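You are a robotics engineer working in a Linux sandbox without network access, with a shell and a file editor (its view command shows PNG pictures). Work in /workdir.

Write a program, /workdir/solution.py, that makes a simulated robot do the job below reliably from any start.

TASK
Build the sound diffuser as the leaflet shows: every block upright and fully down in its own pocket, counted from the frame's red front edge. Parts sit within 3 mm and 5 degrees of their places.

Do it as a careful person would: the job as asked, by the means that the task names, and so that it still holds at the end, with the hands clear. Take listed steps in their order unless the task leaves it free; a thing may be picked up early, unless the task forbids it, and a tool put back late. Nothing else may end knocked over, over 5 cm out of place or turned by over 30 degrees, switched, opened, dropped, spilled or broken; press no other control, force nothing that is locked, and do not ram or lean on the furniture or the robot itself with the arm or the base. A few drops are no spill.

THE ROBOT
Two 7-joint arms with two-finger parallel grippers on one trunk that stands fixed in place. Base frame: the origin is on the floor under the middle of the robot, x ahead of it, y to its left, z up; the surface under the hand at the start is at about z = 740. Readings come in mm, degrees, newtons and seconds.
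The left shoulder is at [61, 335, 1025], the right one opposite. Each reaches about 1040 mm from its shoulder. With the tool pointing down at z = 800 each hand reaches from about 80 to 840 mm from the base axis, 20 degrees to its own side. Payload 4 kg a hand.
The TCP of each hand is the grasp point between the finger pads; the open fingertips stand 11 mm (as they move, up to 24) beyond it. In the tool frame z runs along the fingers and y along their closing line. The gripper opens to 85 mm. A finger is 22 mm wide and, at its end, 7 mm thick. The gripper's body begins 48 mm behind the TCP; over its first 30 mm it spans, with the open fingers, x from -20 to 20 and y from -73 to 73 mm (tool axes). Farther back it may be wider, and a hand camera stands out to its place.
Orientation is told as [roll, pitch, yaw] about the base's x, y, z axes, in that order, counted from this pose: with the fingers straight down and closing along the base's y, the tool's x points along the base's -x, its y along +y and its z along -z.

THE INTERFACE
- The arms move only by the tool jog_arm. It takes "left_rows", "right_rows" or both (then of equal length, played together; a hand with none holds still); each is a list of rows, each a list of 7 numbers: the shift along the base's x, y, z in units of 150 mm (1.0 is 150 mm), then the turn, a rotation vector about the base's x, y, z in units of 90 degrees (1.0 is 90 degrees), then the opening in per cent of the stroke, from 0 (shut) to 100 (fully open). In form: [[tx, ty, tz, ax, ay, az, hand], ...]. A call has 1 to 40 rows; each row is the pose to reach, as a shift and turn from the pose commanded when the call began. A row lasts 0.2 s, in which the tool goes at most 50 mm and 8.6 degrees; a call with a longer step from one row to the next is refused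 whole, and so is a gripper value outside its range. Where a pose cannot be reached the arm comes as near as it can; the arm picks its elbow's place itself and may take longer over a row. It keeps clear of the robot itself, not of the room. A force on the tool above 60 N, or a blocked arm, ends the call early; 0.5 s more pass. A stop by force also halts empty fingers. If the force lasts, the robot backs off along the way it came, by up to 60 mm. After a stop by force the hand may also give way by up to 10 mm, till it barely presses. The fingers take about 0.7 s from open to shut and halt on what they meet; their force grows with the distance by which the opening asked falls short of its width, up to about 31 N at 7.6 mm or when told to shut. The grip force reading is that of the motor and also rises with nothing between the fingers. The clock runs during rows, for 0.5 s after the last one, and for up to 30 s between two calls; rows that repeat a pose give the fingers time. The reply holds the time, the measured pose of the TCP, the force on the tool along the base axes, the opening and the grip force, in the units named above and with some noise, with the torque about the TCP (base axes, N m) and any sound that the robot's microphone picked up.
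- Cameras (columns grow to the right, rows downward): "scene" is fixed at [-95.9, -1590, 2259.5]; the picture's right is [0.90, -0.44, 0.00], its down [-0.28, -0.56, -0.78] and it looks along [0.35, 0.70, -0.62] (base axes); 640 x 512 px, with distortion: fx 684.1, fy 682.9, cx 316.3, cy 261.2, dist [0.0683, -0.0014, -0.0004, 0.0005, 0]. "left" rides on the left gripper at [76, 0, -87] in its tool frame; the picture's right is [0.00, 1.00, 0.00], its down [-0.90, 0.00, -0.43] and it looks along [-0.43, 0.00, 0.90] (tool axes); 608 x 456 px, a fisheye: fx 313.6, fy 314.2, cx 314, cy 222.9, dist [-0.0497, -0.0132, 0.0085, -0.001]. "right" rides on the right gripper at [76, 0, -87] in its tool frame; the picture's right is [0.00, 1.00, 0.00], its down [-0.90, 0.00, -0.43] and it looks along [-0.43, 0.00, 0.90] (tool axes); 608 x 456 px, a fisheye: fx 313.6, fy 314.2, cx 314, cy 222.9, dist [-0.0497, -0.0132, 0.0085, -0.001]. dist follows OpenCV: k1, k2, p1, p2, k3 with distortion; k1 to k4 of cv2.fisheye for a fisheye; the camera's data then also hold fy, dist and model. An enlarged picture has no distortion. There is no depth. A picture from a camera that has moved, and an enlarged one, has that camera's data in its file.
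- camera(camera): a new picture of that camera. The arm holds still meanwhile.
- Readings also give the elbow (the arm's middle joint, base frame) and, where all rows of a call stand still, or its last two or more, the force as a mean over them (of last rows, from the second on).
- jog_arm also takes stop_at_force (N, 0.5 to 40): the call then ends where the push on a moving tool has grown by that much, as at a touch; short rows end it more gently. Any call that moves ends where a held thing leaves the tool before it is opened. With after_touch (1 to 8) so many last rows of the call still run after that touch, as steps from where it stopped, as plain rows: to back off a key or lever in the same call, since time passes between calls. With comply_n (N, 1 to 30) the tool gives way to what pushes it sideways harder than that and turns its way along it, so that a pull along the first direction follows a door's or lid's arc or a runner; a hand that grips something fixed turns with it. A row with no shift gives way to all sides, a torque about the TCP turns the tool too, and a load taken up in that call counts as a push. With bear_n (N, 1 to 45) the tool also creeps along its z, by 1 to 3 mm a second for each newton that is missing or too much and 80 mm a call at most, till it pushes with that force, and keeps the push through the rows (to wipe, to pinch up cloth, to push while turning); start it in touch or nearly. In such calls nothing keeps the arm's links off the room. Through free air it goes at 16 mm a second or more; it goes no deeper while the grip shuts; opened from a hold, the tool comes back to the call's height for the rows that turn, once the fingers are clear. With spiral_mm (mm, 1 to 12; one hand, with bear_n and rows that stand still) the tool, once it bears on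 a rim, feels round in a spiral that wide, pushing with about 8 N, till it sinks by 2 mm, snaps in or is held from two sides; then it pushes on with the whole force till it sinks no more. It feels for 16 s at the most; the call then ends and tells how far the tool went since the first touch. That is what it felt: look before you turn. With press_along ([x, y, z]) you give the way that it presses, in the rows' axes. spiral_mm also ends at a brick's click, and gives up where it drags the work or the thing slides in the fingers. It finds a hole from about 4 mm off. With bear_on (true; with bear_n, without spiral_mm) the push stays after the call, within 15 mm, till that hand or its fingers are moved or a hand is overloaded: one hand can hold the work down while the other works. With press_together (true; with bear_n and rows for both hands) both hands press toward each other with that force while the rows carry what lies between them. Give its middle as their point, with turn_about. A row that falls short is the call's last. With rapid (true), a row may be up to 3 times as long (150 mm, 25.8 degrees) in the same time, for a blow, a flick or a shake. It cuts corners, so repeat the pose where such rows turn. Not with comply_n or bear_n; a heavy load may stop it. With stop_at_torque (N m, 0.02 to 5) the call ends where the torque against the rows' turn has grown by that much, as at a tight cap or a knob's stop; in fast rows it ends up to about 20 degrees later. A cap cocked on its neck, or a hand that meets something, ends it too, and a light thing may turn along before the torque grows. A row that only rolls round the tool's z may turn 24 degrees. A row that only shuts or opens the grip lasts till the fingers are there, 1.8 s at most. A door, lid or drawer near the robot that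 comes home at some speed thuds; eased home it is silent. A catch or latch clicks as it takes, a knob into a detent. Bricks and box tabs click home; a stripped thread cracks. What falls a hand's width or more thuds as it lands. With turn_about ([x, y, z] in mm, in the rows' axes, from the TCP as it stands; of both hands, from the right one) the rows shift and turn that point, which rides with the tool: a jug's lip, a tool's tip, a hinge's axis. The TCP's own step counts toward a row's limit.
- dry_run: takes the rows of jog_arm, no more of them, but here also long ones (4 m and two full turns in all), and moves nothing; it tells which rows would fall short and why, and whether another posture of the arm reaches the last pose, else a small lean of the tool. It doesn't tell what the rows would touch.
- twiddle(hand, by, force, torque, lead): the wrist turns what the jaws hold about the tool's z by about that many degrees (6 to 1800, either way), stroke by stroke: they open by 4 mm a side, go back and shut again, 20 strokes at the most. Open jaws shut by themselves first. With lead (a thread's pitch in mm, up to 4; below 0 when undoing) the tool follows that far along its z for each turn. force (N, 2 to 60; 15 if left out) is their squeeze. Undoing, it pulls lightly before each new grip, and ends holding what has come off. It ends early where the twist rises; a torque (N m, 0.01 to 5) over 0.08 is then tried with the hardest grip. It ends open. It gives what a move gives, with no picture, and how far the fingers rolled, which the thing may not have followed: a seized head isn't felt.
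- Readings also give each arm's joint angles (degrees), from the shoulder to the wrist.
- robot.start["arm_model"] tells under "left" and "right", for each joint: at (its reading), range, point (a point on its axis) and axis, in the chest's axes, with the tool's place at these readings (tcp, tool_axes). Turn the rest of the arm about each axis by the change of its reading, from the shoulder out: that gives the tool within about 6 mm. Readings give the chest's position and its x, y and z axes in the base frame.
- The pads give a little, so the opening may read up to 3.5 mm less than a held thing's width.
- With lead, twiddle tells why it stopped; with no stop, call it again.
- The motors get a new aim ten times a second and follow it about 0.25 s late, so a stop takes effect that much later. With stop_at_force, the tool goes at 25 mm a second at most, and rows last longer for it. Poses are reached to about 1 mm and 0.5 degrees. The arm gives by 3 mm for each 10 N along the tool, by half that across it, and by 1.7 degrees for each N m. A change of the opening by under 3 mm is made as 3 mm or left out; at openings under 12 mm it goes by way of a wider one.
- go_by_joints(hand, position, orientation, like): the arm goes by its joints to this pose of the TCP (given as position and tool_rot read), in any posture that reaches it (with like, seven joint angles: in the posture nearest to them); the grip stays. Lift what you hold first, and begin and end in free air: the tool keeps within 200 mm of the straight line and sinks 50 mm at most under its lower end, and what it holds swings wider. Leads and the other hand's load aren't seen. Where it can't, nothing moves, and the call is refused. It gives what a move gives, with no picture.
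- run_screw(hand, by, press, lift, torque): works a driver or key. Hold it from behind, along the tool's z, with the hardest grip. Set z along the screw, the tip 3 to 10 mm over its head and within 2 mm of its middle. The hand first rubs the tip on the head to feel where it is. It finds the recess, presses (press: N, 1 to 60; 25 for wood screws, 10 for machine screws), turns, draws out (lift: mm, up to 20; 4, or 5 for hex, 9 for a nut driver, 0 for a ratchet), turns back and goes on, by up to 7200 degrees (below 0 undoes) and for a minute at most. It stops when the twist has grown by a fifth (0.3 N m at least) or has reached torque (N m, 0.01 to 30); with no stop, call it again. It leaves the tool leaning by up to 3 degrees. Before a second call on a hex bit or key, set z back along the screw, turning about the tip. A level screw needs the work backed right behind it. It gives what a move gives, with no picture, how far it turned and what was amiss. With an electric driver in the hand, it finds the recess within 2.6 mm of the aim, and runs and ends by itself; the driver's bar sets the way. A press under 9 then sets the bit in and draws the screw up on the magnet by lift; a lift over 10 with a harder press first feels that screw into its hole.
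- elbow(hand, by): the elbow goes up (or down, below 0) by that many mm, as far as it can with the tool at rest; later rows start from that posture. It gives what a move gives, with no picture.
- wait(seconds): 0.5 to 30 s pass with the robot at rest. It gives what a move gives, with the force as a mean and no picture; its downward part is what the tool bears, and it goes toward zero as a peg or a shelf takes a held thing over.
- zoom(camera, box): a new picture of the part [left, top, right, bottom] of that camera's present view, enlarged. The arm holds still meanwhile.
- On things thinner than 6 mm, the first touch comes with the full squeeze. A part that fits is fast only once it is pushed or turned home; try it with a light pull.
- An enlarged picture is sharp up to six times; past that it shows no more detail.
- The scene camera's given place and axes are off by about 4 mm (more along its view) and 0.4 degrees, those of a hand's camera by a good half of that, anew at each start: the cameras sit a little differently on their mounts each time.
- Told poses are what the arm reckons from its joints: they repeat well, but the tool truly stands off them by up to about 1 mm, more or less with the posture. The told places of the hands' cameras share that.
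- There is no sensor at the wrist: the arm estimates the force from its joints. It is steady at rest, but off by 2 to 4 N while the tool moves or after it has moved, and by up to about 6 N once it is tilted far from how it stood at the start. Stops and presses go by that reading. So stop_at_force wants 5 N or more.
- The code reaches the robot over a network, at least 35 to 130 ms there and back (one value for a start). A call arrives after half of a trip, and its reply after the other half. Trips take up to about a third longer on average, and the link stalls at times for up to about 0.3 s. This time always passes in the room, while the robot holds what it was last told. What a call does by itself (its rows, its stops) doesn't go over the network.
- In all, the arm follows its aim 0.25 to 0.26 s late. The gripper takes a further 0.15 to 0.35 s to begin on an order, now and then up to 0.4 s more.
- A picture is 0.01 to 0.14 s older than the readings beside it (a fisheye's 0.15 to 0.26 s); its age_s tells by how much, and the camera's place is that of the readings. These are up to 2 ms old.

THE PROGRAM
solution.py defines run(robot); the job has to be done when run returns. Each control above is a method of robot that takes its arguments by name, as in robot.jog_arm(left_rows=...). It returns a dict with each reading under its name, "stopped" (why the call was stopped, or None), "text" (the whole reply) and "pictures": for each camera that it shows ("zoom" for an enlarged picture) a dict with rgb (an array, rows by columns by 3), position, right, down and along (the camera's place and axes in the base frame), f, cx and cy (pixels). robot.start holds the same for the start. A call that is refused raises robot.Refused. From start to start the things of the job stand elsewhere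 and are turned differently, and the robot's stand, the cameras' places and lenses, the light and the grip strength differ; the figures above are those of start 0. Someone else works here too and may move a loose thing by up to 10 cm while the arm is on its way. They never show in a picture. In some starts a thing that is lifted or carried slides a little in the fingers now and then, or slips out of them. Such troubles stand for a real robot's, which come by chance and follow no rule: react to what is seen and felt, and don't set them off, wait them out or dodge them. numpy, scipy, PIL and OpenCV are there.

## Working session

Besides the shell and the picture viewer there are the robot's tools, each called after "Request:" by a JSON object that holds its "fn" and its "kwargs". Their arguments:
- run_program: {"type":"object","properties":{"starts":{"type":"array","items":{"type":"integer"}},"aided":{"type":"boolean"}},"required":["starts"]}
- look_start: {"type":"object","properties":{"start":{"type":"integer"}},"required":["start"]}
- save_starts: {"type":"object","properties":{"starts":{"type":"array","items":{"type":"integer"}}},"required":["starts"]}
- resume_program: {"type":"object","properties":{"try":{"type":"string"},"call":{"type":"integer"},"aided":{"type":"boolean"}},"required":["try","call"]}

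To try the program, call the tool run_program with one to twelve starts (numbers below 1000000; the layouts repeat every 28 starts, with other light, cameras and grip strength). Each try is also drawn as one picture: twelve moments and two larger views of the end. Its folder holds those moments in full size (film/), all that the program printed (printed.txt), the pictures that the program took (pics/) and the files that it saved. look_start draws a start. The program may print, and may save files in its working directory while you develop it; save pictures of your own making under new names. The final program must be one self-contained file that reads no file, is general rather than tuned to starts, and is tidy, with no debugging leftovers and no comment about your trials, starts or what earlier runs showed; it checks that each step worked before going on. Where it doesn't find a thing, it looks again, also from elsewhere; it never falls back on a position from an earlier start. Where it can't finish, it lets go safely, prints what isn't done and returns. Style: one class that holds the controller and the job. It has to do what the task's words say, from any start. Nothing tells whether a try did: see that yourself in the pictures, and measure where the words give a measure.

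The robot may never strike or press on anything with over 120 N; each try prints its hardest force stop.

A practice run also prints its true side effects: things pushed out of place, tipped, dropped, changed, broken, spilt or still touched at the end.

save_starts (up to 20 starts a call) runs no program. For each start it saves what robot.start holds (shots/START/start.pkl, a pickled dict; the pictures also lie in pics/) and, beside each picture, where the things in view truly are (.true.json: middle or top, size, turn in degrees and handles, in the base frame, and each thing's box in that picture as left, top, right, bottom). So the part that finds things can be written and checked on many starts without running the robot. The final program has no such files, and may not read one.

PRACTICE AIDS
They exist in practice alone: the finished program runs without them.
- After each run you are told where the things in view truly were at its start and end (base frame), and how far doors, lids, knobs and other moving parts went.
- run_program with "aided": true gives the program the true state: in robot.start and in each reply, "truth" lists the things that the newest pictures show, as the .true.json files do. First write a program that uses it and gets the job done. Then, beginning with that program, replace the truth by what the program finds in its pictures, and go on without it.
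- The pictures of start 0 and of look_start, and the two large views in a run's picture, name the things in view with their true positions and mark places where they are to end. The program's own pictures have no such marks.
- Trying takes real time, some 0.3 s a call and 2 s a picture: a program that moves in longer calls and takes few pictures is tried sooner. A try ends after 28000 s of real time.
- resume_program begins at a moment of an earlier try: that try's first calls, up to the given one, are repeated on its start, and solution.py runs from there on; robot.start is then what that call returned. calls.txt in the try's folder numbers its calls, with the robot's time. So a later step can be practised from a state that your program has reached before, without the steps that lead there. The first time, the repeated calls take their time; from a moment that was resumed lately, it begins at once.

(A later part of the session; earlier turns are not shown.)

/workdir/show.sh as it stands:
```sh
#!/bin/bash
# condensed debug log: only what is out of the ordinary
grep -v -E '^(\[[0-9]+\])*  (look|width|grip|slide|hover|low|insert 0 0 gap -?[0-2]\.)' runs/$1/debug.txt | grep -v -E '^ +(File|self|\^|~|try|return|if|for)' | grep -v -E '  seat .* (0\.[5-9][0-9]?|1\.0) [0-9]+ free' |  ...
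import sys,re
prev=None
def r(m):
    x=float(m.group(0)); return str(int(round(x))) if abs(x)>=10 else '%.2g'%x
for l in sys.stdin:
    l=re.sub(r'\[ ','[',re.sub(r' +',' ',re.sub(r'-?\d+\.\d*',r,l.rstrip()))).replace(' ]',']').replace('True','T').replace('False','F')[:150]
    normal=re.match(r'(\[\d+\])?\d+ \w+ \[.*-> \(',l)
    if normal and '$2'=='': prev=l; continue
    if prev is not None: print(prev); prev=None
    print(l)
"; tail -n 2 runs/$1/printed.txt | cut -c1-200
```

```bash
cd /workdir && ./show.sh 018_start69 | head -120
```

```text
85 cream [484 -324 757] -> (4, 1) right 18 0 4 6 2.2
DROPPED cream [478 -324 888] 0
[67] fallen cream [496 -318 760] [496 -312 757] 0 1650 0.99 110 T
found cream [496 -312 757] 0 0.99 T
270 cream [412 370 757] -> (3, 0) left 8 0 -68 -84 4.1
DROPPED cream [444 249 898] 14
[178] fallen cream [378 315 784] [374 313 760] 90 886 0.78 75 T
found cream [374 313 760] 90 0.78 T
300 cream [374 313 760] -> None left -32 0 -7 None 1.8
 set down [730 200 757] 0 0.26 58 -90
[193]336 cream [730 199 757] -> (3, 0) left 8 0 0 -84 3.8
[206]INJECT drop cream [44 -70 134] 4
[220] fallen cream [593 -101 796] [595 -99 787] 1.2 1849 0.97 131 F
found cream [595 -99 787] 1.2 0.97 F
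377 cream [595 -99 787] -> None right 15 0 71 None 1.1
touch [374 -50 779]
 set down [380 -50 757] 0 -0.23 14 0
[235]409 cream [380 -49 757] -> (3, 0) right 8 0 0 6 2.8
DROPPED cream [377 -49 898] 29
[256]missing ['cream']
[275] fallen cream [892 156 760] [913 152 769] 51 478 0.35 46 F
 fallen cream [940 -252 760] [922 -241 760] 90 229 0.39 23 T
missing ['cream']
[284]missing ['cream']
[305] fallen cream [868 156 760] [879 141 760] 90 192 0.48 31 T
 fallen cream [940 -246 760] [924 -241 760] 90 284 0.32 28 T
 fallen cream [928 156 760] [892 147 760] 90 180 0.14 38 T
missing ['cream']
no move cream
[328] fallen cream [934 -246 760] [913 -241 760] 90 309 0.32 28 T
 fallen cream [934 150 760] [910 153 766] 41 267 0.34 40 F
 fallen cream [280 -66 760] [272 -40 757] 0 81 0.84 19 T
missing ['cream']
no move cream
[345] fallen cream [892 156 760] [918 140 760] 90 461 0.26 43 T
 fallen cream [916 -264 796] [924 -242 760] 90 225 0.38 24 T
missing ['cream']
no move cream
[366] fallen cream [940 -246 760] [921 -237 757] 0 265 0.31 23 T
 fallen cream [868 156 760] [873 158 772] 48 184 0.55 29 F
 fallen cream [940 156 760] [884 152 768] 40 122 0.37 30 F
missing ['cream']
651 orange [367 -264 768] -> (0, 3) left 18 0 -77 6 1.9
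DROPPED orange [366 -262 923] 15
[390] fallen orange [300 -286 760] [292 -295 760] 90 400 0.56 45 T
 fallen orange [486 14 760] [468 8.3 789] 43 -243 0.05 79 F
found orange [292 -295 760] 90 0.56 T
missing ['cream']
811 orange [481 136 768] -> (0, 3) left 18 0 0 6 2.2
849 orange [292 -295 760] -> None right -32 0 41 None 1.7
 set down [380 300 768] 0 0.92 58 90
[491]888 orange [380 301 768] -> (1, 0) right 25 0 90 6 2.2
[503]INJECT drop orange [-51 -80 186] 8
[515] fallen orange [532 -29 772] [522 -30 795] 28 2089 0.81 140 F
 fallen orange [484 31 760] [518 -27 774] 27 1874 0.25 149 F
found orange [522 -30 795] 28 0.81 F
missing ['cream']
925 orange [522 -30 795] -> None left 15 -12 -11 None 0.75
 set down [380 -100 768] 0 0.13 40 -90
[559]1008 teal [573 -455 779] -> (4, 0) right 18 0 -22 6 1.6
DROPPED teal [570 -453 962] 0
[578] fallen cream [864 -267 772] [909 -245 766] 18 609 0.48 44 F
 fallen cream [864 -327 844] [880 -274 804] 57 395 0.18 38 F
found cream [909 -245 766] 18 0.48 F
 fallen teal [672 -399 784] [656 -403 760] 90 3106 0.81 204 T
found teal [656 -403 760] 90 0.81 T
1075 teal [619 -372 779] -> (3, 3) right 18 0 26 6 2.5
[611]INJECT drop teal [57 49 157] 10
[622] fallen teal [711 -103 796] [720 -104 778] 60 2576 0.93 129 F
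found teal [720 -104 778] 60 0.93 F
1106 teal [720 -104 778] -> None right 15 0 4 None 6.2
[625]gone brown [752 -101 790] 0.03 36 0.14 0.06
[634] fallen brown [782 -101 760] [787 -101 760] 90 578 0.19 130 T
missing ['brown']
[655] fallen brown [778 -102 784] [819 -97 760] 90 237 0.36 132 T
missing ['brown']
[664] fallen brown [774 -99 784] [795 -104 792] 35 17 0.5 160 F
missing ['brown']
[683] fallen brown [784 -96 760] [814 -97 780] 66 295 0.51 164 F
missing ['brown']
1220 teal [718 -105 778] -> None right 15 12 25 None 4.3
touch [380 -186 788]
 set down [380 -200 779] 0 1.8 -41 90
[702]1272 teal [380 -194 779] -> (2, 0) right 8 0 0 6 2.6
DROPPED teal [379 -192 981] 23
[722] fallen teal [433 -204 760] [444 -218 760] 90 2738 0.9 165 T
found teal [444 -218 760] 90 0.9 T
missing ['brown']
1301 teal [637 278 779] -> (0, 2) left 18 0 5 6 1.9
DROPPED teal [633 278 968] 0
[742] fallen teal [639 278 760] [636 277 779] 0 2151 0.84 104 T
found teal [636 277 779] 0 0.84 T
missing ['brown']
1374 teal [636 276 779] -> (1, 1) left 18 0 1 6 2.6
1411 teal [656 -404 760] -> None right 56 0 26 None 2.2
touch [380 -88 797]
 set down [380 -100 779] 0 -0.19 -34 90
[804]1461 teal [381 -99 779] -> (3, 3) right 18 0 0 6 2.7
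1499 teal [445 -217 760] -> None left 56 0 -38 None 1.7
touch [381 138 797]
 set down [380 150 779] 0 -0.08 -34 -90
[844]1548 teal [381 151 779] -> (2, 0) right 18 0 90 6 2.6
DROPPED teal [409 83 983] 0
[870] fallen teal [481 149 772] [460 135 760] 90 2792 0.95 178 T
found teal [460 135 760] 90 0.95 T
missing ['brown']
1602 teal [460 135 760] -> None right 56 0 32 None 1.8
short right [444 126 920] 104 0.06 [-88, -98, -40, 115, -118, 98, 35]
[890] fallen brown [754 -80 796] [773 -84 822] 15 130 0.55 66 F
 fallen teal [442 130 760] [460 135 760] 90 3130 0.91 169 T
found teal [460 135 760] 90 0.91 T
missing ['brown']
1650 teal [460 135 760] -> None right 56 0 32 None 2.3
 set down [380 -150 779] 0 -0.5 -34 90
[908]1709 teal [381 -150 779] -> (2, 0) right 8 0 0 6 2.7
[936] seat orange [0.05 0.23 0] 0.14 90 free [-2.3 -0.05 -0.17] 1.2 0.16
INJECT shift [78 43 0]
1752 brown [652 -270 790] -> (4, 2) right 18 0 -38 6 2.1
frame not shown 0.02 322
1791 brown [561 353 790] -> (0, 0) left 18 0 -20 6 2.2
```

```bash
cd /workdir && ./show.sh 018_start69 | tail -n +121 | grep -v "fallen cream" | head -50; echo ======; ./show.sh 018_start28 | grep -v "fallen cream" | head -110
```

```text
DROPPED brown [557 353 930] 21
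[982] fallen brown [557 353 760] [562 353 790] 0 1360 0.83 139 T
found brown [562 353 790] 0 0.83 T
missing ['brown']
1905 brown [755 92 790] -> (2, 2) left 25 0 -26 6 2.5
[1037]INJECT drop brown [20 42 225] 17
[1049] fallen brown [614 -63 796] [617 -40 812] 43 1941 0.56 162 F
 fallen brown [776 -99 760] [804 -100 795] 30 274 0.75 227 F
found brown [617 -40 812] 43 0.56 F
 fallen brown [776 -99 760] [804 -100 795] 30 274 0.75 227 F
missing ['brown']
1942 brown [617 -40 812] -> None left 15 12 9 None 8.6
short left [611 -9.1 946] 9 0 [24, 39, -16, 75, 15, 48, -49]
[1072] fallen brown [617 -64 784] [619 -62 788] 81 1939 0.33 78 F
 fallen brown [635 -196 844] [630 -175 810] 39 1156 0.5 101 F
 fallen brown [779 -100 760] [803 -100 795] 28 188 0.63 181 F
found brown [630 -175 810] 39 0.5 F
 fallen brown [617 -64 784] [619 -62 788] 81 1939 0.33 78 F
 fallen brown [779 -100 760] [803 -100 795] 28 188 0.63 181 F
missing ['brown']
2004 brown [630 -175 810] -> None right 15 0 95 None 3.4
touch [380 -141 848]
 set down [380 -150 790] 0 -0.41 -24 90
[1087]2049 brown [379 -155 790] -> (3, 1) right 8 0 -1 6 2
no move brown
[1129] fallen brown [616 -54 820] [614 -42 810] 75 1706 0.73 169 F
 fallen brown [778 -102 760] [803 -101 795] 46 173 0.43 152 F
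found brown [614 -42 810] 75 0.73 F
2120 brown [614 -42 810] -> None right 0 0 97 None 9.6
touch [380 -3.1 796]
 set down [380 0 760] 90 1.1 -15 90
[1146]2169 brown [381 -0.06 760] -> None left -32 0 -90 None 2.7
DROPPED brown [381 -14 871] 26
[1171] fallen brown [387 28 772] [385 -4 760] 90 1541 0.84 132 T
 fallen brown [387 -14 760] [385 -4 760] 90 1541 0.84 132 T
found brown [385 -4 760] 90 0.84 T
2221 brown [385 -4 760] -> None right -32 0 95 None 2.5
 set down [380 100 790] 0 0.38 58 90
[1187]2262 brown [381 101 790] -> (2, 2) right 18 0 90 6 2
[1214] seat cream [-0.34 0.21 0.07] 0.41 56 free [-0.85 -0.01 0.9] 0.71 0.38
 seat orange [0.1 0.22 0.06] 0.15 53 free [-1.9 -0.06 -0.39] 0.63 0.21
 seat brown [0.1 -0.01 0.07] 0.02 111 free [-0.53 0.51 -0.4] 0.37 0.01
unseated (4, 2) F
[1222] fallen brown [776 -99 760] [818 -98 775] 76 608 0.49 145 F
found brown [818 -98 775] 76 0.49 F
2311 brown [818 -98 775] -> None right 15 -12 -4 None 7.4
touch [380 12 787]
 set down [380 50 760] 90 3.9 1 90
[1237]2350 brown [381 51 760] -> None left -32 0 -90 None 2.2
touch [611 151 809]
======
126 cream [584 -291 757] -> (2, 3) right 25 0 25 2 2.9
[80]INJECT drop cream [1.1 69 134] 1
found cream [768 -49 781] 22 1 F
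167 cream [768 -49 781] -> None right 39 12 12 None 3.5
 set down [480 0 757] 0 -1.1 41 0
372 orange [510 -311 768] -> (2, 1) right 18 0 -2 2 1.7
DROPPED orange [506 -312 892] 0
[249] fallen orange [512 -312 760] [510 -313 768] 0 1597 0.72 109 T
 fallen orange [602 -78 760] [618 -90 747] 73 -29 0.56 56 F
found orange [510 -313 768] 0 0.72 T
468 orange [681 -214 768] -> (2, 1) right 18 0 -3 2 1.8
[303]INJECT drop orange [37 -39 146] 8
[316] fallen orange [682 -94 772] [678 -98 807] 36 1820 0.64 159 F
 fallen orange [730 104 796] [738 123 788] 8.1 679 0.34 100 F
found orange [678 -98 807] 36 0.64 F
502 orange [678 -98 807] -> None right 15 0 2 None 0.65
 set down [480 0 768] 0 -0.43 51 0
645 teal [781 -410 779] -> (3, 3) right 25 0 28 2 3.1
DROPPED teal [777 -413 943] 29
[421] fallen teal [717 -515 760] [713 -491 760] 90 2948 0.93 174 T
found teal [713 -491 760] 90 0.93 T
733 teal [707 325 779] -> (1, 1) left 25 0 19 2 3
[478]INJECT drop teal [-47 -35 157] 13
[490] fallen teal [711 -5.7 808] [690 -0.5 809] 74 2007 0.83 175 F
found teal [690 -0.5 809] 74 0.83 F
766 teal [690 -0.5 809] -> None left 15 12 5 None 8.4
touch [476 0.4 797]
 set down [480 0 760] 90 1.2 -1 0
[507]804 teal [714 -491 760] -> None right -31 12 76 None 4.5
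 set down [430 150 779] 0 0.29 58 90
[523]842 teal [429 146 779] -> (1, 1) right 18 0 90 2 2.9
873 teal [481 2.6 760] -> None right 56 0 0 None 2.5
DROPPED teal [461 1.1 863] 0
[566] fallen teal [503 -4.9 760] [484 0.95 760] 90 3493 0.77 177 T
found teal [484 0.95 760] 90 0.77 T
916 teal [484 0.95 760] -> None right 56 0 7 None 2.2
DROPPED teal [380 -88 917] 29
short right [380 -88 1000] 40 0.58 [18, 59, -77, 82, -125, -117, 175]
[593] fallen teal [374 20 760] [362 36 760] 90 2203 0.81 133 T
found teal [362 36 760] 90 0.81 T
981 teal [362 36 760] -> None right -32 0 117 None 2.2
touch [512 -50 792]
 set down [530 -50 779] 0 1.9 58 0
1069 brown [776 -332 790] -> (3, 1) right 25 0 13 2 1.8
[652]INJECT drop brown [47 -21 168] 15
[663] fallen brown [669 -92 844] [680 -96 820] 12 84 0.2 88 F
missing ['brown']
[682] fallen brown [670 -96 856] [678 -98 801] 3.3 620 0.41 180 F
found brown [678 -98 801] 3.3 0.41 F
1129 brown [678 -98 801] -> None right 15 0 1 None 1.7
 set down [480 0 790] 0 -2.7 16 0
1284 brown [742 127 790] -> (1, 3) left 33 0 -26 2 2.7
[796]INJECT drop brown [-69 74 186] 19
[808] fallen brown [841 -14 760] [854 -44 760] 90 1237 0.8 259 T
found brown [854 -44 760] 90 0.8 T
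1315 teal [771 -94 797] -> None right 15 0 2 None 4.9
 set down [480 0 779] 0 -1.6 15 0
[822]1351 orange [765 44 786] -> None left 15 12 5 None 4.7
touch [475 101 812]
 set down [480 100 768] 0 2.1 15 0
[839]gone orange [480 100 768] 0.28 36 0.81 0.14
[848] fallen orange [480 100 760] [480 108 768] 0 1700 0.85 112 T
 fallen orange [606 -152 760] [650 -159 760] 90 -0 0 1 T
 fallen orange [600 -8 760] [611 -10 772] 76 297 0.37 62 F
 fallen orange [666 -86 880] [666 -58 891] 72 190 0.12 54 F
found orange [480 108 768] 0 0.85 T
1403 orange [773 -139 786] -> None right 0 -24 -16 None 8.2
[866] fallen orange [779 -139 808] [770 -139 787] 5.1 1542 0.9 103 F
 fallen orange [629 4.7 856] [623 6.7 835] 40 366 0.57 62 F
 fallen orange [713 -85 856] [713 -99 843] 68 593 0.31 95 F
found orange [770 -139 787] 5.1 0.9 F
 in its pocket (4, 3)
1456 teal [719 42 797] -> None left 15 0 2 None 2.2
DROPPED teal [574 150 843] 16
[890] fallen teal [634 156 760] [655 158 760] 90 3805 0.98 223 T
 fallen teal [640 156 760] [655 158 760] 90 3805 0.98 223 T
 fallen teal [646 156 760] [655 158 760] 90 3805 0.98 223 T
 fallen teal [652 156 760] [655 158 760] 90 3805 0.98 223 T
found teal [655 158 760] 90 0.98 T
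1560 teal [480 1.1 779] -> (0, 2) left 25 0 1 2 2.4
1592 brown [723 -49 808] -> None right 15 0 2 None 2.6
 set down [480 0 790] 0 -0.43 15 0
[955]1626 brown [727 -141 808] -> None right 15 0 2 None 1.7
 set down [480 -100 790] 0 -1.7 15 0
[969]1653 teal [654 158 760] -> None left 56 0 4 None 1.8
 set down [380 100 779] 0 0.35 -34 -90
1771 brown [480 -100 790] -> (2, 2) right 25 0 0 2 2.2
DROPPED brown [473 -100 938] 29
[1057] fallen brown [479 -112 772] [477 -100 790] 0 972 0.59 95 T
found brown [477 -100 790] 0 0.59 T
1792 brown [477 -100 790] -> (2, 2) right 25 0 1 2 2.2
no move brown
[1101]missing []
no move brown
[1118]missing []
no move brown
[1139]missing []
Not done: no block is seated in column 2, row 4.
clock 1967.7 real 1765
```

```bash
cd /workdir; ls; wc -l src/*
```

```text
build.py
check.py
dev.py
edit.py
mont.py
pics
probe_lib.py
runs
shots
show.sh
solution.py
src
src_v1
src_v2
src_v3
src_v4
start0
tmp
  226 src/a_geometry.py
  581 src/b_vision.py
   95 src/c_planning.py
  723 src/d_controller.py
   37 src/z_dev.py
 1662 total
```

```bash
cd /workdir; cat src/a_geometry.py src/c_planning.py
```

```text
"""Builds the sound diffuser that the leaflet shows.

Lengths are in mm and angles in degrees, in the robot's base frame unless a name says otherwise.
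"""
import functools
import itertools
from collections import Counter
from contextlib import suppress
from types import SimpleNamespace

import cv2
import numpy as np
from scipy.ndimage import gaussian_filter1d, maximum_filter
from scipy.optimize import linear_sum_assignment
from scipy.spatial import ConvexHull
from scipy.spatial.transform import Rotation

TABLE = 740.0
UP = np.array([0.0, 0.0, 1.0])

# The kit. The kinds are listed in the order of the leaflet's steps.
HEIGHTS = {"cream": 34.0, "orange": 56.0, "teal": 78.0, "brown": 100.0}
SIDE = 40.0
ROUNDING = 0.9
GLARE = 0.27  # a face seen under a smaller cosine mirrors the room and loses its colour
COLUMNS, ROWS = 5, 4
CELLS = list(itertools.product(range(COLUMNS), range(ROWS)))
PITCH = 46.0
POCKET = 41.2
FLOOR, SHOULDER, RIM = 18.0, 28.0, 30.0  # of a pocket, above the table
BOARD = (-123.0, 123.0, -114.0, 100.0)  # left, right, front, back, from the middle of the grid
RED_EDGE = (-121.5, 121.5, -112.5, -97.5)
LEAFLET = ((-345, 95), (-95, 245), (-8, 8))  # rightward, upward and outward from the middle of its plan

# The robot.
HANDS = {"left": 1, "right": -1}
TOOL_AT_ZERO = np.diag([-1.0, 1.0, -1.0])
STROKE = 85.0
UPPER_ARM, FOREARM, WRIST = 421.0, 314.0, 309.5  # the last is counted to the TCP
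POSTURE = (-10.0, 15.0, 0.0, 100.0, 0.0, 40.0, 0.0)  # joint angles with the elbow up and the camera ahead
LEEWAY = (120.0, 75.0, 80.0, 180.0, 90.0, 60.0, 135.0)  # beyond which an arm counts as wound up
READY, PARKING = np.array([500.0, 420.0, 1040.0]), np.array([430.0, 600.0, 1020.0])  # of the left hand
FRAME_ZOOM, LEAFLET_ZOOM = [144, 20, 484, 360], [154, 0, 474, 240]
GRIP_ZOOM, POCKET_ZOOM = [184, 120, 444, 380], [164, 70, 464, 370]
LEAFLET_VIEWS = ((30, -150, 35), (30, -40, 35), (0, -240, 35), (0, 60, 35), (-40, -100, 45), (-110, -200, 50),
                 (-110, -10, 50), (-60, 160, 45))  # ahead and left of the frame, and the lean

# The work. Areas are given as least and greatest x, then y.
TABLE_AREA, FRAME_AREA, SPARE_AREA = (250, 1000, -780, 780), (280, 950, -450, 450), (380, 760, -400, 401)
HANDY = np.array([480.0, 0.0, TABLE])  # where both hands work with ease
LEANS = (18, 25, 33, 40, 46, 52, 8, -10)  # of the fingers, from the block's axis
PICK_OPENINGS, ROUGH_OPENINGS, RELEASE = (62.0, 54.0, 48.0), (72.0, 62.0, 54.0, 48.0, STROKE), 52.0
HEADROOM = 18.0
OVER_RIM = RIM - FLOOR + 5  # how far above its seat a block is lined up
TOUCH = 9.0  # newtons
NUDGES = ((0, 0), (0, 0), (1.3, 0), (-1.3, 0), (0, 1.3), (0, -1.3))  # aims tried at a pocket, ahead and to the left
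MOVES = 90  # at the most, for the whole job


# ---------------------------------------------------------------- geometry

def turned(vector):
    return Rotation.from_rotvec(vector, degrees=True).as_matrix()


def turn_between(start, end):
    return Rotation.from_matrix(end @ start.T).as_rotvec(degrees=True)


def unit(vectors):
    return vectors / np.maximum(np.linalg.norm(vectors, axis=-1, keepdims=True), 1e-9)


def wrapped(angle):
    return (angle + 180.0) % 360.0 - 180.0


def bearing(vector):
    return np.degrees(np.arctan2(vector[1], vector[0]))


def level(heading):
    return np.array([np.cos(np.radians(heading)), np.sin(np.radians(heading)), 0.0])


def attitude(heading, lean):
    """Tool axes with the fingers leaning towards the heading and the camera on that side."""
    return turned(UP * heading) @ turned([0.0, -lean, 0.0]) @ np.diag([1.0, -1.0, -1.0])


def pose(centre, axes, **more):
    return SimpleNamespace(centre=np.array(centre, float), axes=np.array(axes, float), **more)


ORIGIN = pose(np.zeros(3), np.eye(3))


def changed(thing, **changes):
    return SimpleNamespace(**{**vars(thing), **changes})


def shifted(thing, by):
    return changed(thing, centre=thing.centre + by)


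def apart(one, other):
    """The distance and the angle between two poses."""
    return np.linalg.norm(one.centre - other.centre), np.linalg.norm(turn_between(one.axes, other.axes))


def carried(thing, by):
    """A thing given in the coordinates of a pose, in the coordinates which that pose is given in."""
    return changed(thing, centre=by.centre + by.axes @ thing.centre, axes=by.axes @ thing.axes)


def relative(thing, to):
    return changed(thing, centre=(thing.centre - to.centre) @ to.axes, axes=to.axes.T @ thing.axes)


def slab(*spans, kind="any"):
    """A box along its owner's axes, from three (low, high) pairs."""
    spans = np.array(spans, float)
    return pose(spans.mean(1), np.eye(3), half=np.abs(spans[:, 1] - spans[:, 0]) / 2, kind=kind)


def grown(box, by):
    return changed(box, half=box.half + by)


def block_at(kind, centre, axes):
    return pose(centre, axes, half=np.array([SIDE, SIDE, HEIGHTS[kind]]) / 2, kind=kind)


def corners(box):
    return box.centre + (np.array(list(itertools.product((-1, 1), repeat=3))) * box.half) @ box.axes.T


def top_of(box):
    return corners(box)[:, 2].max()


def bottom_of(box):
    return corners(box)[:, 2].min()


def tilt_of(block):
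    return np.degrees(np.arccos(min(1.0, abs(block.axes[2, 2]))))


def on_table(block):
    """Whether a block rests on the table with one of its faces."""
    return np.abs(block.axes[2]).max() > 0.99999 and abs(bottom_of(block) - TABLE) < 0.1


def skin(box, spacing):
    """Points all over the faces of a box."""
    steps = [np.linspace(-1, 1, int(np.ceil(2 * half / spacing)) + 1) for half in box.half]
    grid = np.stack(np.meshgrid(*steps), -1).reshape(-1, 3)
    return box.centre + (grid[np.abs(grid).max(1) == 1] * box.half) @ box.axes.T


def clearance(points, boxes):
    """The least distance of the points from the boxes, below zero where one lies inside."""
    least = 1000.0
    for box in boxes:
        out = np.abs((points - box.centre) @ box.axes) - box.half
        least = min(least, (np.linalg.norm(np.maximum(out, 0), axis=1) + np.minimum(out.max(1), 0)).min())
    return least


def entries(eye, rays, box):
    """After how many of their lengths rays from the eye enter a box; infinite for those that miss it."""
    origin, steps = (eye - box.centre) @ box.axes, rays @ box.axes
    steps = np.where(np.abs(steps) < 1e-9, 1e-9, steps)
    low, high = (-box.half - origin) / steps, (box.half - origin) / steps
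    enter, leave = np.minimum(low, high).max(1), np.maximum(low, high).min(1)
    return np.where((enter < leave) & (leave > 0), enter, np.inf)


def hidden(points, eye, boxes):
    """Which of the points a box hides from the eye."""
    result = np.zeros(len(points), bool)
    for box in boxes:
        result |= entries(eye, points - eye, box) < 0.995
    return result


def pocket_middle(cell):
    """The middle of a pocket's floor in the frame's coordinates; row 0 lies at the red edge."""
    return np.array([(cell[0] - (COLUMNS - 1) / 2) * PITCH, (cell[1] - (ROWS - 1) / 2) * PITCH, FLOOR])


def seated(kind, cell, frame):
    return carried(block_at(kind, pocket_middle(cell) + UP * HEIGHTS[kind] / 2, np.eye(3)), frame)


def frame_boxes(frame):
    """The board and the grid of walls."""
    wide, deep = COLUMNS * PITCH - POCKET / 2 - PITCH * 2, ROWS * PITCH - POCKET / 2 - PITCH * 1.5
    return [carried(slab(BOARD[:2], BOARD[2:], (0, FLOOR), kind="wood"), frame),
            carried(slab((-wide, wide), (-deep, deep), (0, RIM), kind="wood"), frame)]


def fingertip(opening):
    """How far the fingertips stand beyond the TCP; the fingers swing on links."""
    return np.sqrt(57.15 ** 2 - (opening / 2 - 4.9) ** 2) - 32.7


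def finger_boxes(opening):
    tip, inner = fingertip(opening), opening / 2
    boxes = [slab((-20, 20), (-46, 46), (-100, -58))]
    for side in (-1, 1):
        boxes += [slab((-11, 11), (side * inner, side * (inner + 9)), (tip - 37, tip)),
                  slab((-14, 14), (side * (inner + 1), side * (inner + 17)), (tip - 46, tip - 33)),
                  slab((-14, 14), (side * inner, side * (inner + 32)), (tip - 58, tip - 43)),
                  slab((-20, 20), (side * min(inner, 14), side * (59 + inner / 3)), (-95, tip - 54))]
    return boxes


def hand_boxes(opening):
    """The fingers, the wrist, the box at its back and the two camera housings, in tool coordinates."""
    return finger_boxes(opening) + [
        slab((-39, 39), (-39, 39), (-220, -82)), slab((-57, -30), (-14, 14), (-120, -79)),
        slab((35, 100), (-14, 14), (-125, -82)), slab((35, 78), (-46, 46), (-180, -122))]


# ---------------------------------------------------------------- grips and paths

def turns_of(grip):
    """A grip from each of the eight sides from which a block looks the same."""
    return [changed(carried(grip, side), cost=0.0) for side in alike(ORIGIN)]


@functools.cache
def end_grips(kind, lean):
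    """The tool's poses in the coordinates of a block whose end it grips, shallow enough to clear lower blocks."""
    axes = attitude(0, lean)
    depth = 18 - 10 * abs(axes[0, 2])
    tip = np.array([depth / 2 * np.tan(np.radians(lean)), 0, HEIGHTS[kind] / 2 - depth])
    return turns_of(pose(tip - fingertip(SIDE) * axes[:, 2], axes))


def can_stand_up(grip):
    """Whether a tool that holds a block so has a lean that the arm can take when the block is upright."""
    lean = np.degrees(np.arctan2(grip.axes[2, 0] * -np.sign(grip.axes[2, 2]), abs(grip.axes[2, 2])))
    return -40 < lean < 62


def rough_grips(block):
    """Grips from above on a block in any pose, in its coordinates, the cheapest first; the pads may have to turn it."""
    grips = []
    for axis, side, skew, roll in itertools.product((0, 1), (-1, 1), (0, -18, 18, -33, 33), (0, -12, 12, -24, 24)):
        normal = side * block.axes[:, axis]
        turn = turned(UP * (bearing(normal) + 90 + skew)) @ turned([roll, 0, 0])
        askew = np.degrees(np.arccos(min(1.0, -turn[:, 1] @ normal)))
        if askew > 35:
            continue
        for lean, along, rise in itertools.product((-32, 0, 15, 40, 56), np.linspace(-0.75, 0.75, 7), (0, 7, 13)):
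            axes = turn @ attitude(0, lean)
            tip = block.centre + along * block.half[2] * block.axes[:, 2] + rise * turn[:, 2]
            if clearance(tip[None], [block]) < -6:
                grip = relative(pose(tip - fingertip(SIDE) * axes[:, 2], axes), block)
                grip.cost = askew / 8 + rise / 8 + abs(along) + abs(lean - 15) / 40 + 4 * (not can_stand_up(grip))
                grips.append(grip)
    return sorted(grips, key=lambda grip: grip.cost)


def alike(block):
    """The eight poses in which a block fills the same space."""
    return [changed(block, axes=block.axes @ turned(UP * 90 * quarter) @ turned([180 * flip, 0, 0]))
            for flip in range(2) for quarter in range(4)]


def nearest_alike(block, axes):
    return max(alike(block), key=lambda other: np.trace(other.axes.T @ axes))


def squeezed(block):
    """A block in tool coordinates once the pads have centred it and lie flat on it; its z points to the hand."""
    normal = block.axes[:, np.abs(block.axes[1]).argmax()]
    turn = Rotation.align_vectors([[0, np.sign(normal[1]), 0]], [normal])[0].as_matrix()
    return nearest_alike(block_at(block.kind, block.centre * [1, 0, 1], turn @ block.axes), attitude(0, 0))


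@functools.cache
def hand_skin(opening):
    return np.concatenate([skin(box, 5.0) for box in hand_boxes(opening)])


def hand_clearance(tool, opening, boxes):
    """The room between the hand and the boxes, counted up to 25 mm."""
    points = tool.centre + hand_skin(opening) @ tool.axes.T
    least = min(25.0, points[:, 2].min() - TABLE)
    for box in boxes:
        extent = np.abs(box.axes) @ box.half + least
        near = points[(np.abs(points - box.centre) < extent).all(1)]
        if len(near):
            least = min(least, clearance(near, [box]))
    return least


def line(start, end, step):
    """Poses from one tool pose to another, with heading and lean changing evenly and never across the back."""
    first, last = (Rotation.from_matrix(tool.axes @ attitude(0, 0)).as_euler("ZYX", degrees=True)
                   for tool in (start, end))
    count = int(np.ceil(max(1, np.linalg.norm(end.centre - start.centre) / step, np.linalg.norm(last - first) / 7)))
    return [pose(start.centre + share * (end.centre - start.centre),
                 Rotation.from_euler("ZYX", first + share * (last - first), degrees=True).as_matrix() @ attitude(0, 0))
            for share in np.arange(1, count + 1) / count]


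def leaflet_box(readings):
    """The space that the leaflet takes, from where its plan was seen."""
    front_left, back_left, back_right, front_right = (
        nearest_point([seen.eye for seen in readings], [seen.rays[corner] for seen in readings]) for corner in range(4))
    right = level(bearing(back_right + front_right - back_left - front_left))
    normal = unit(np.cross(right, back_left + back_right - front_left - front_right))
    middle = (front_left + back_left + back_right + front_right) / 4
    return carried(slab(*LEAFLET), pose(middle, np.column_stack([right, np.cross(normal, right), normal])))
```

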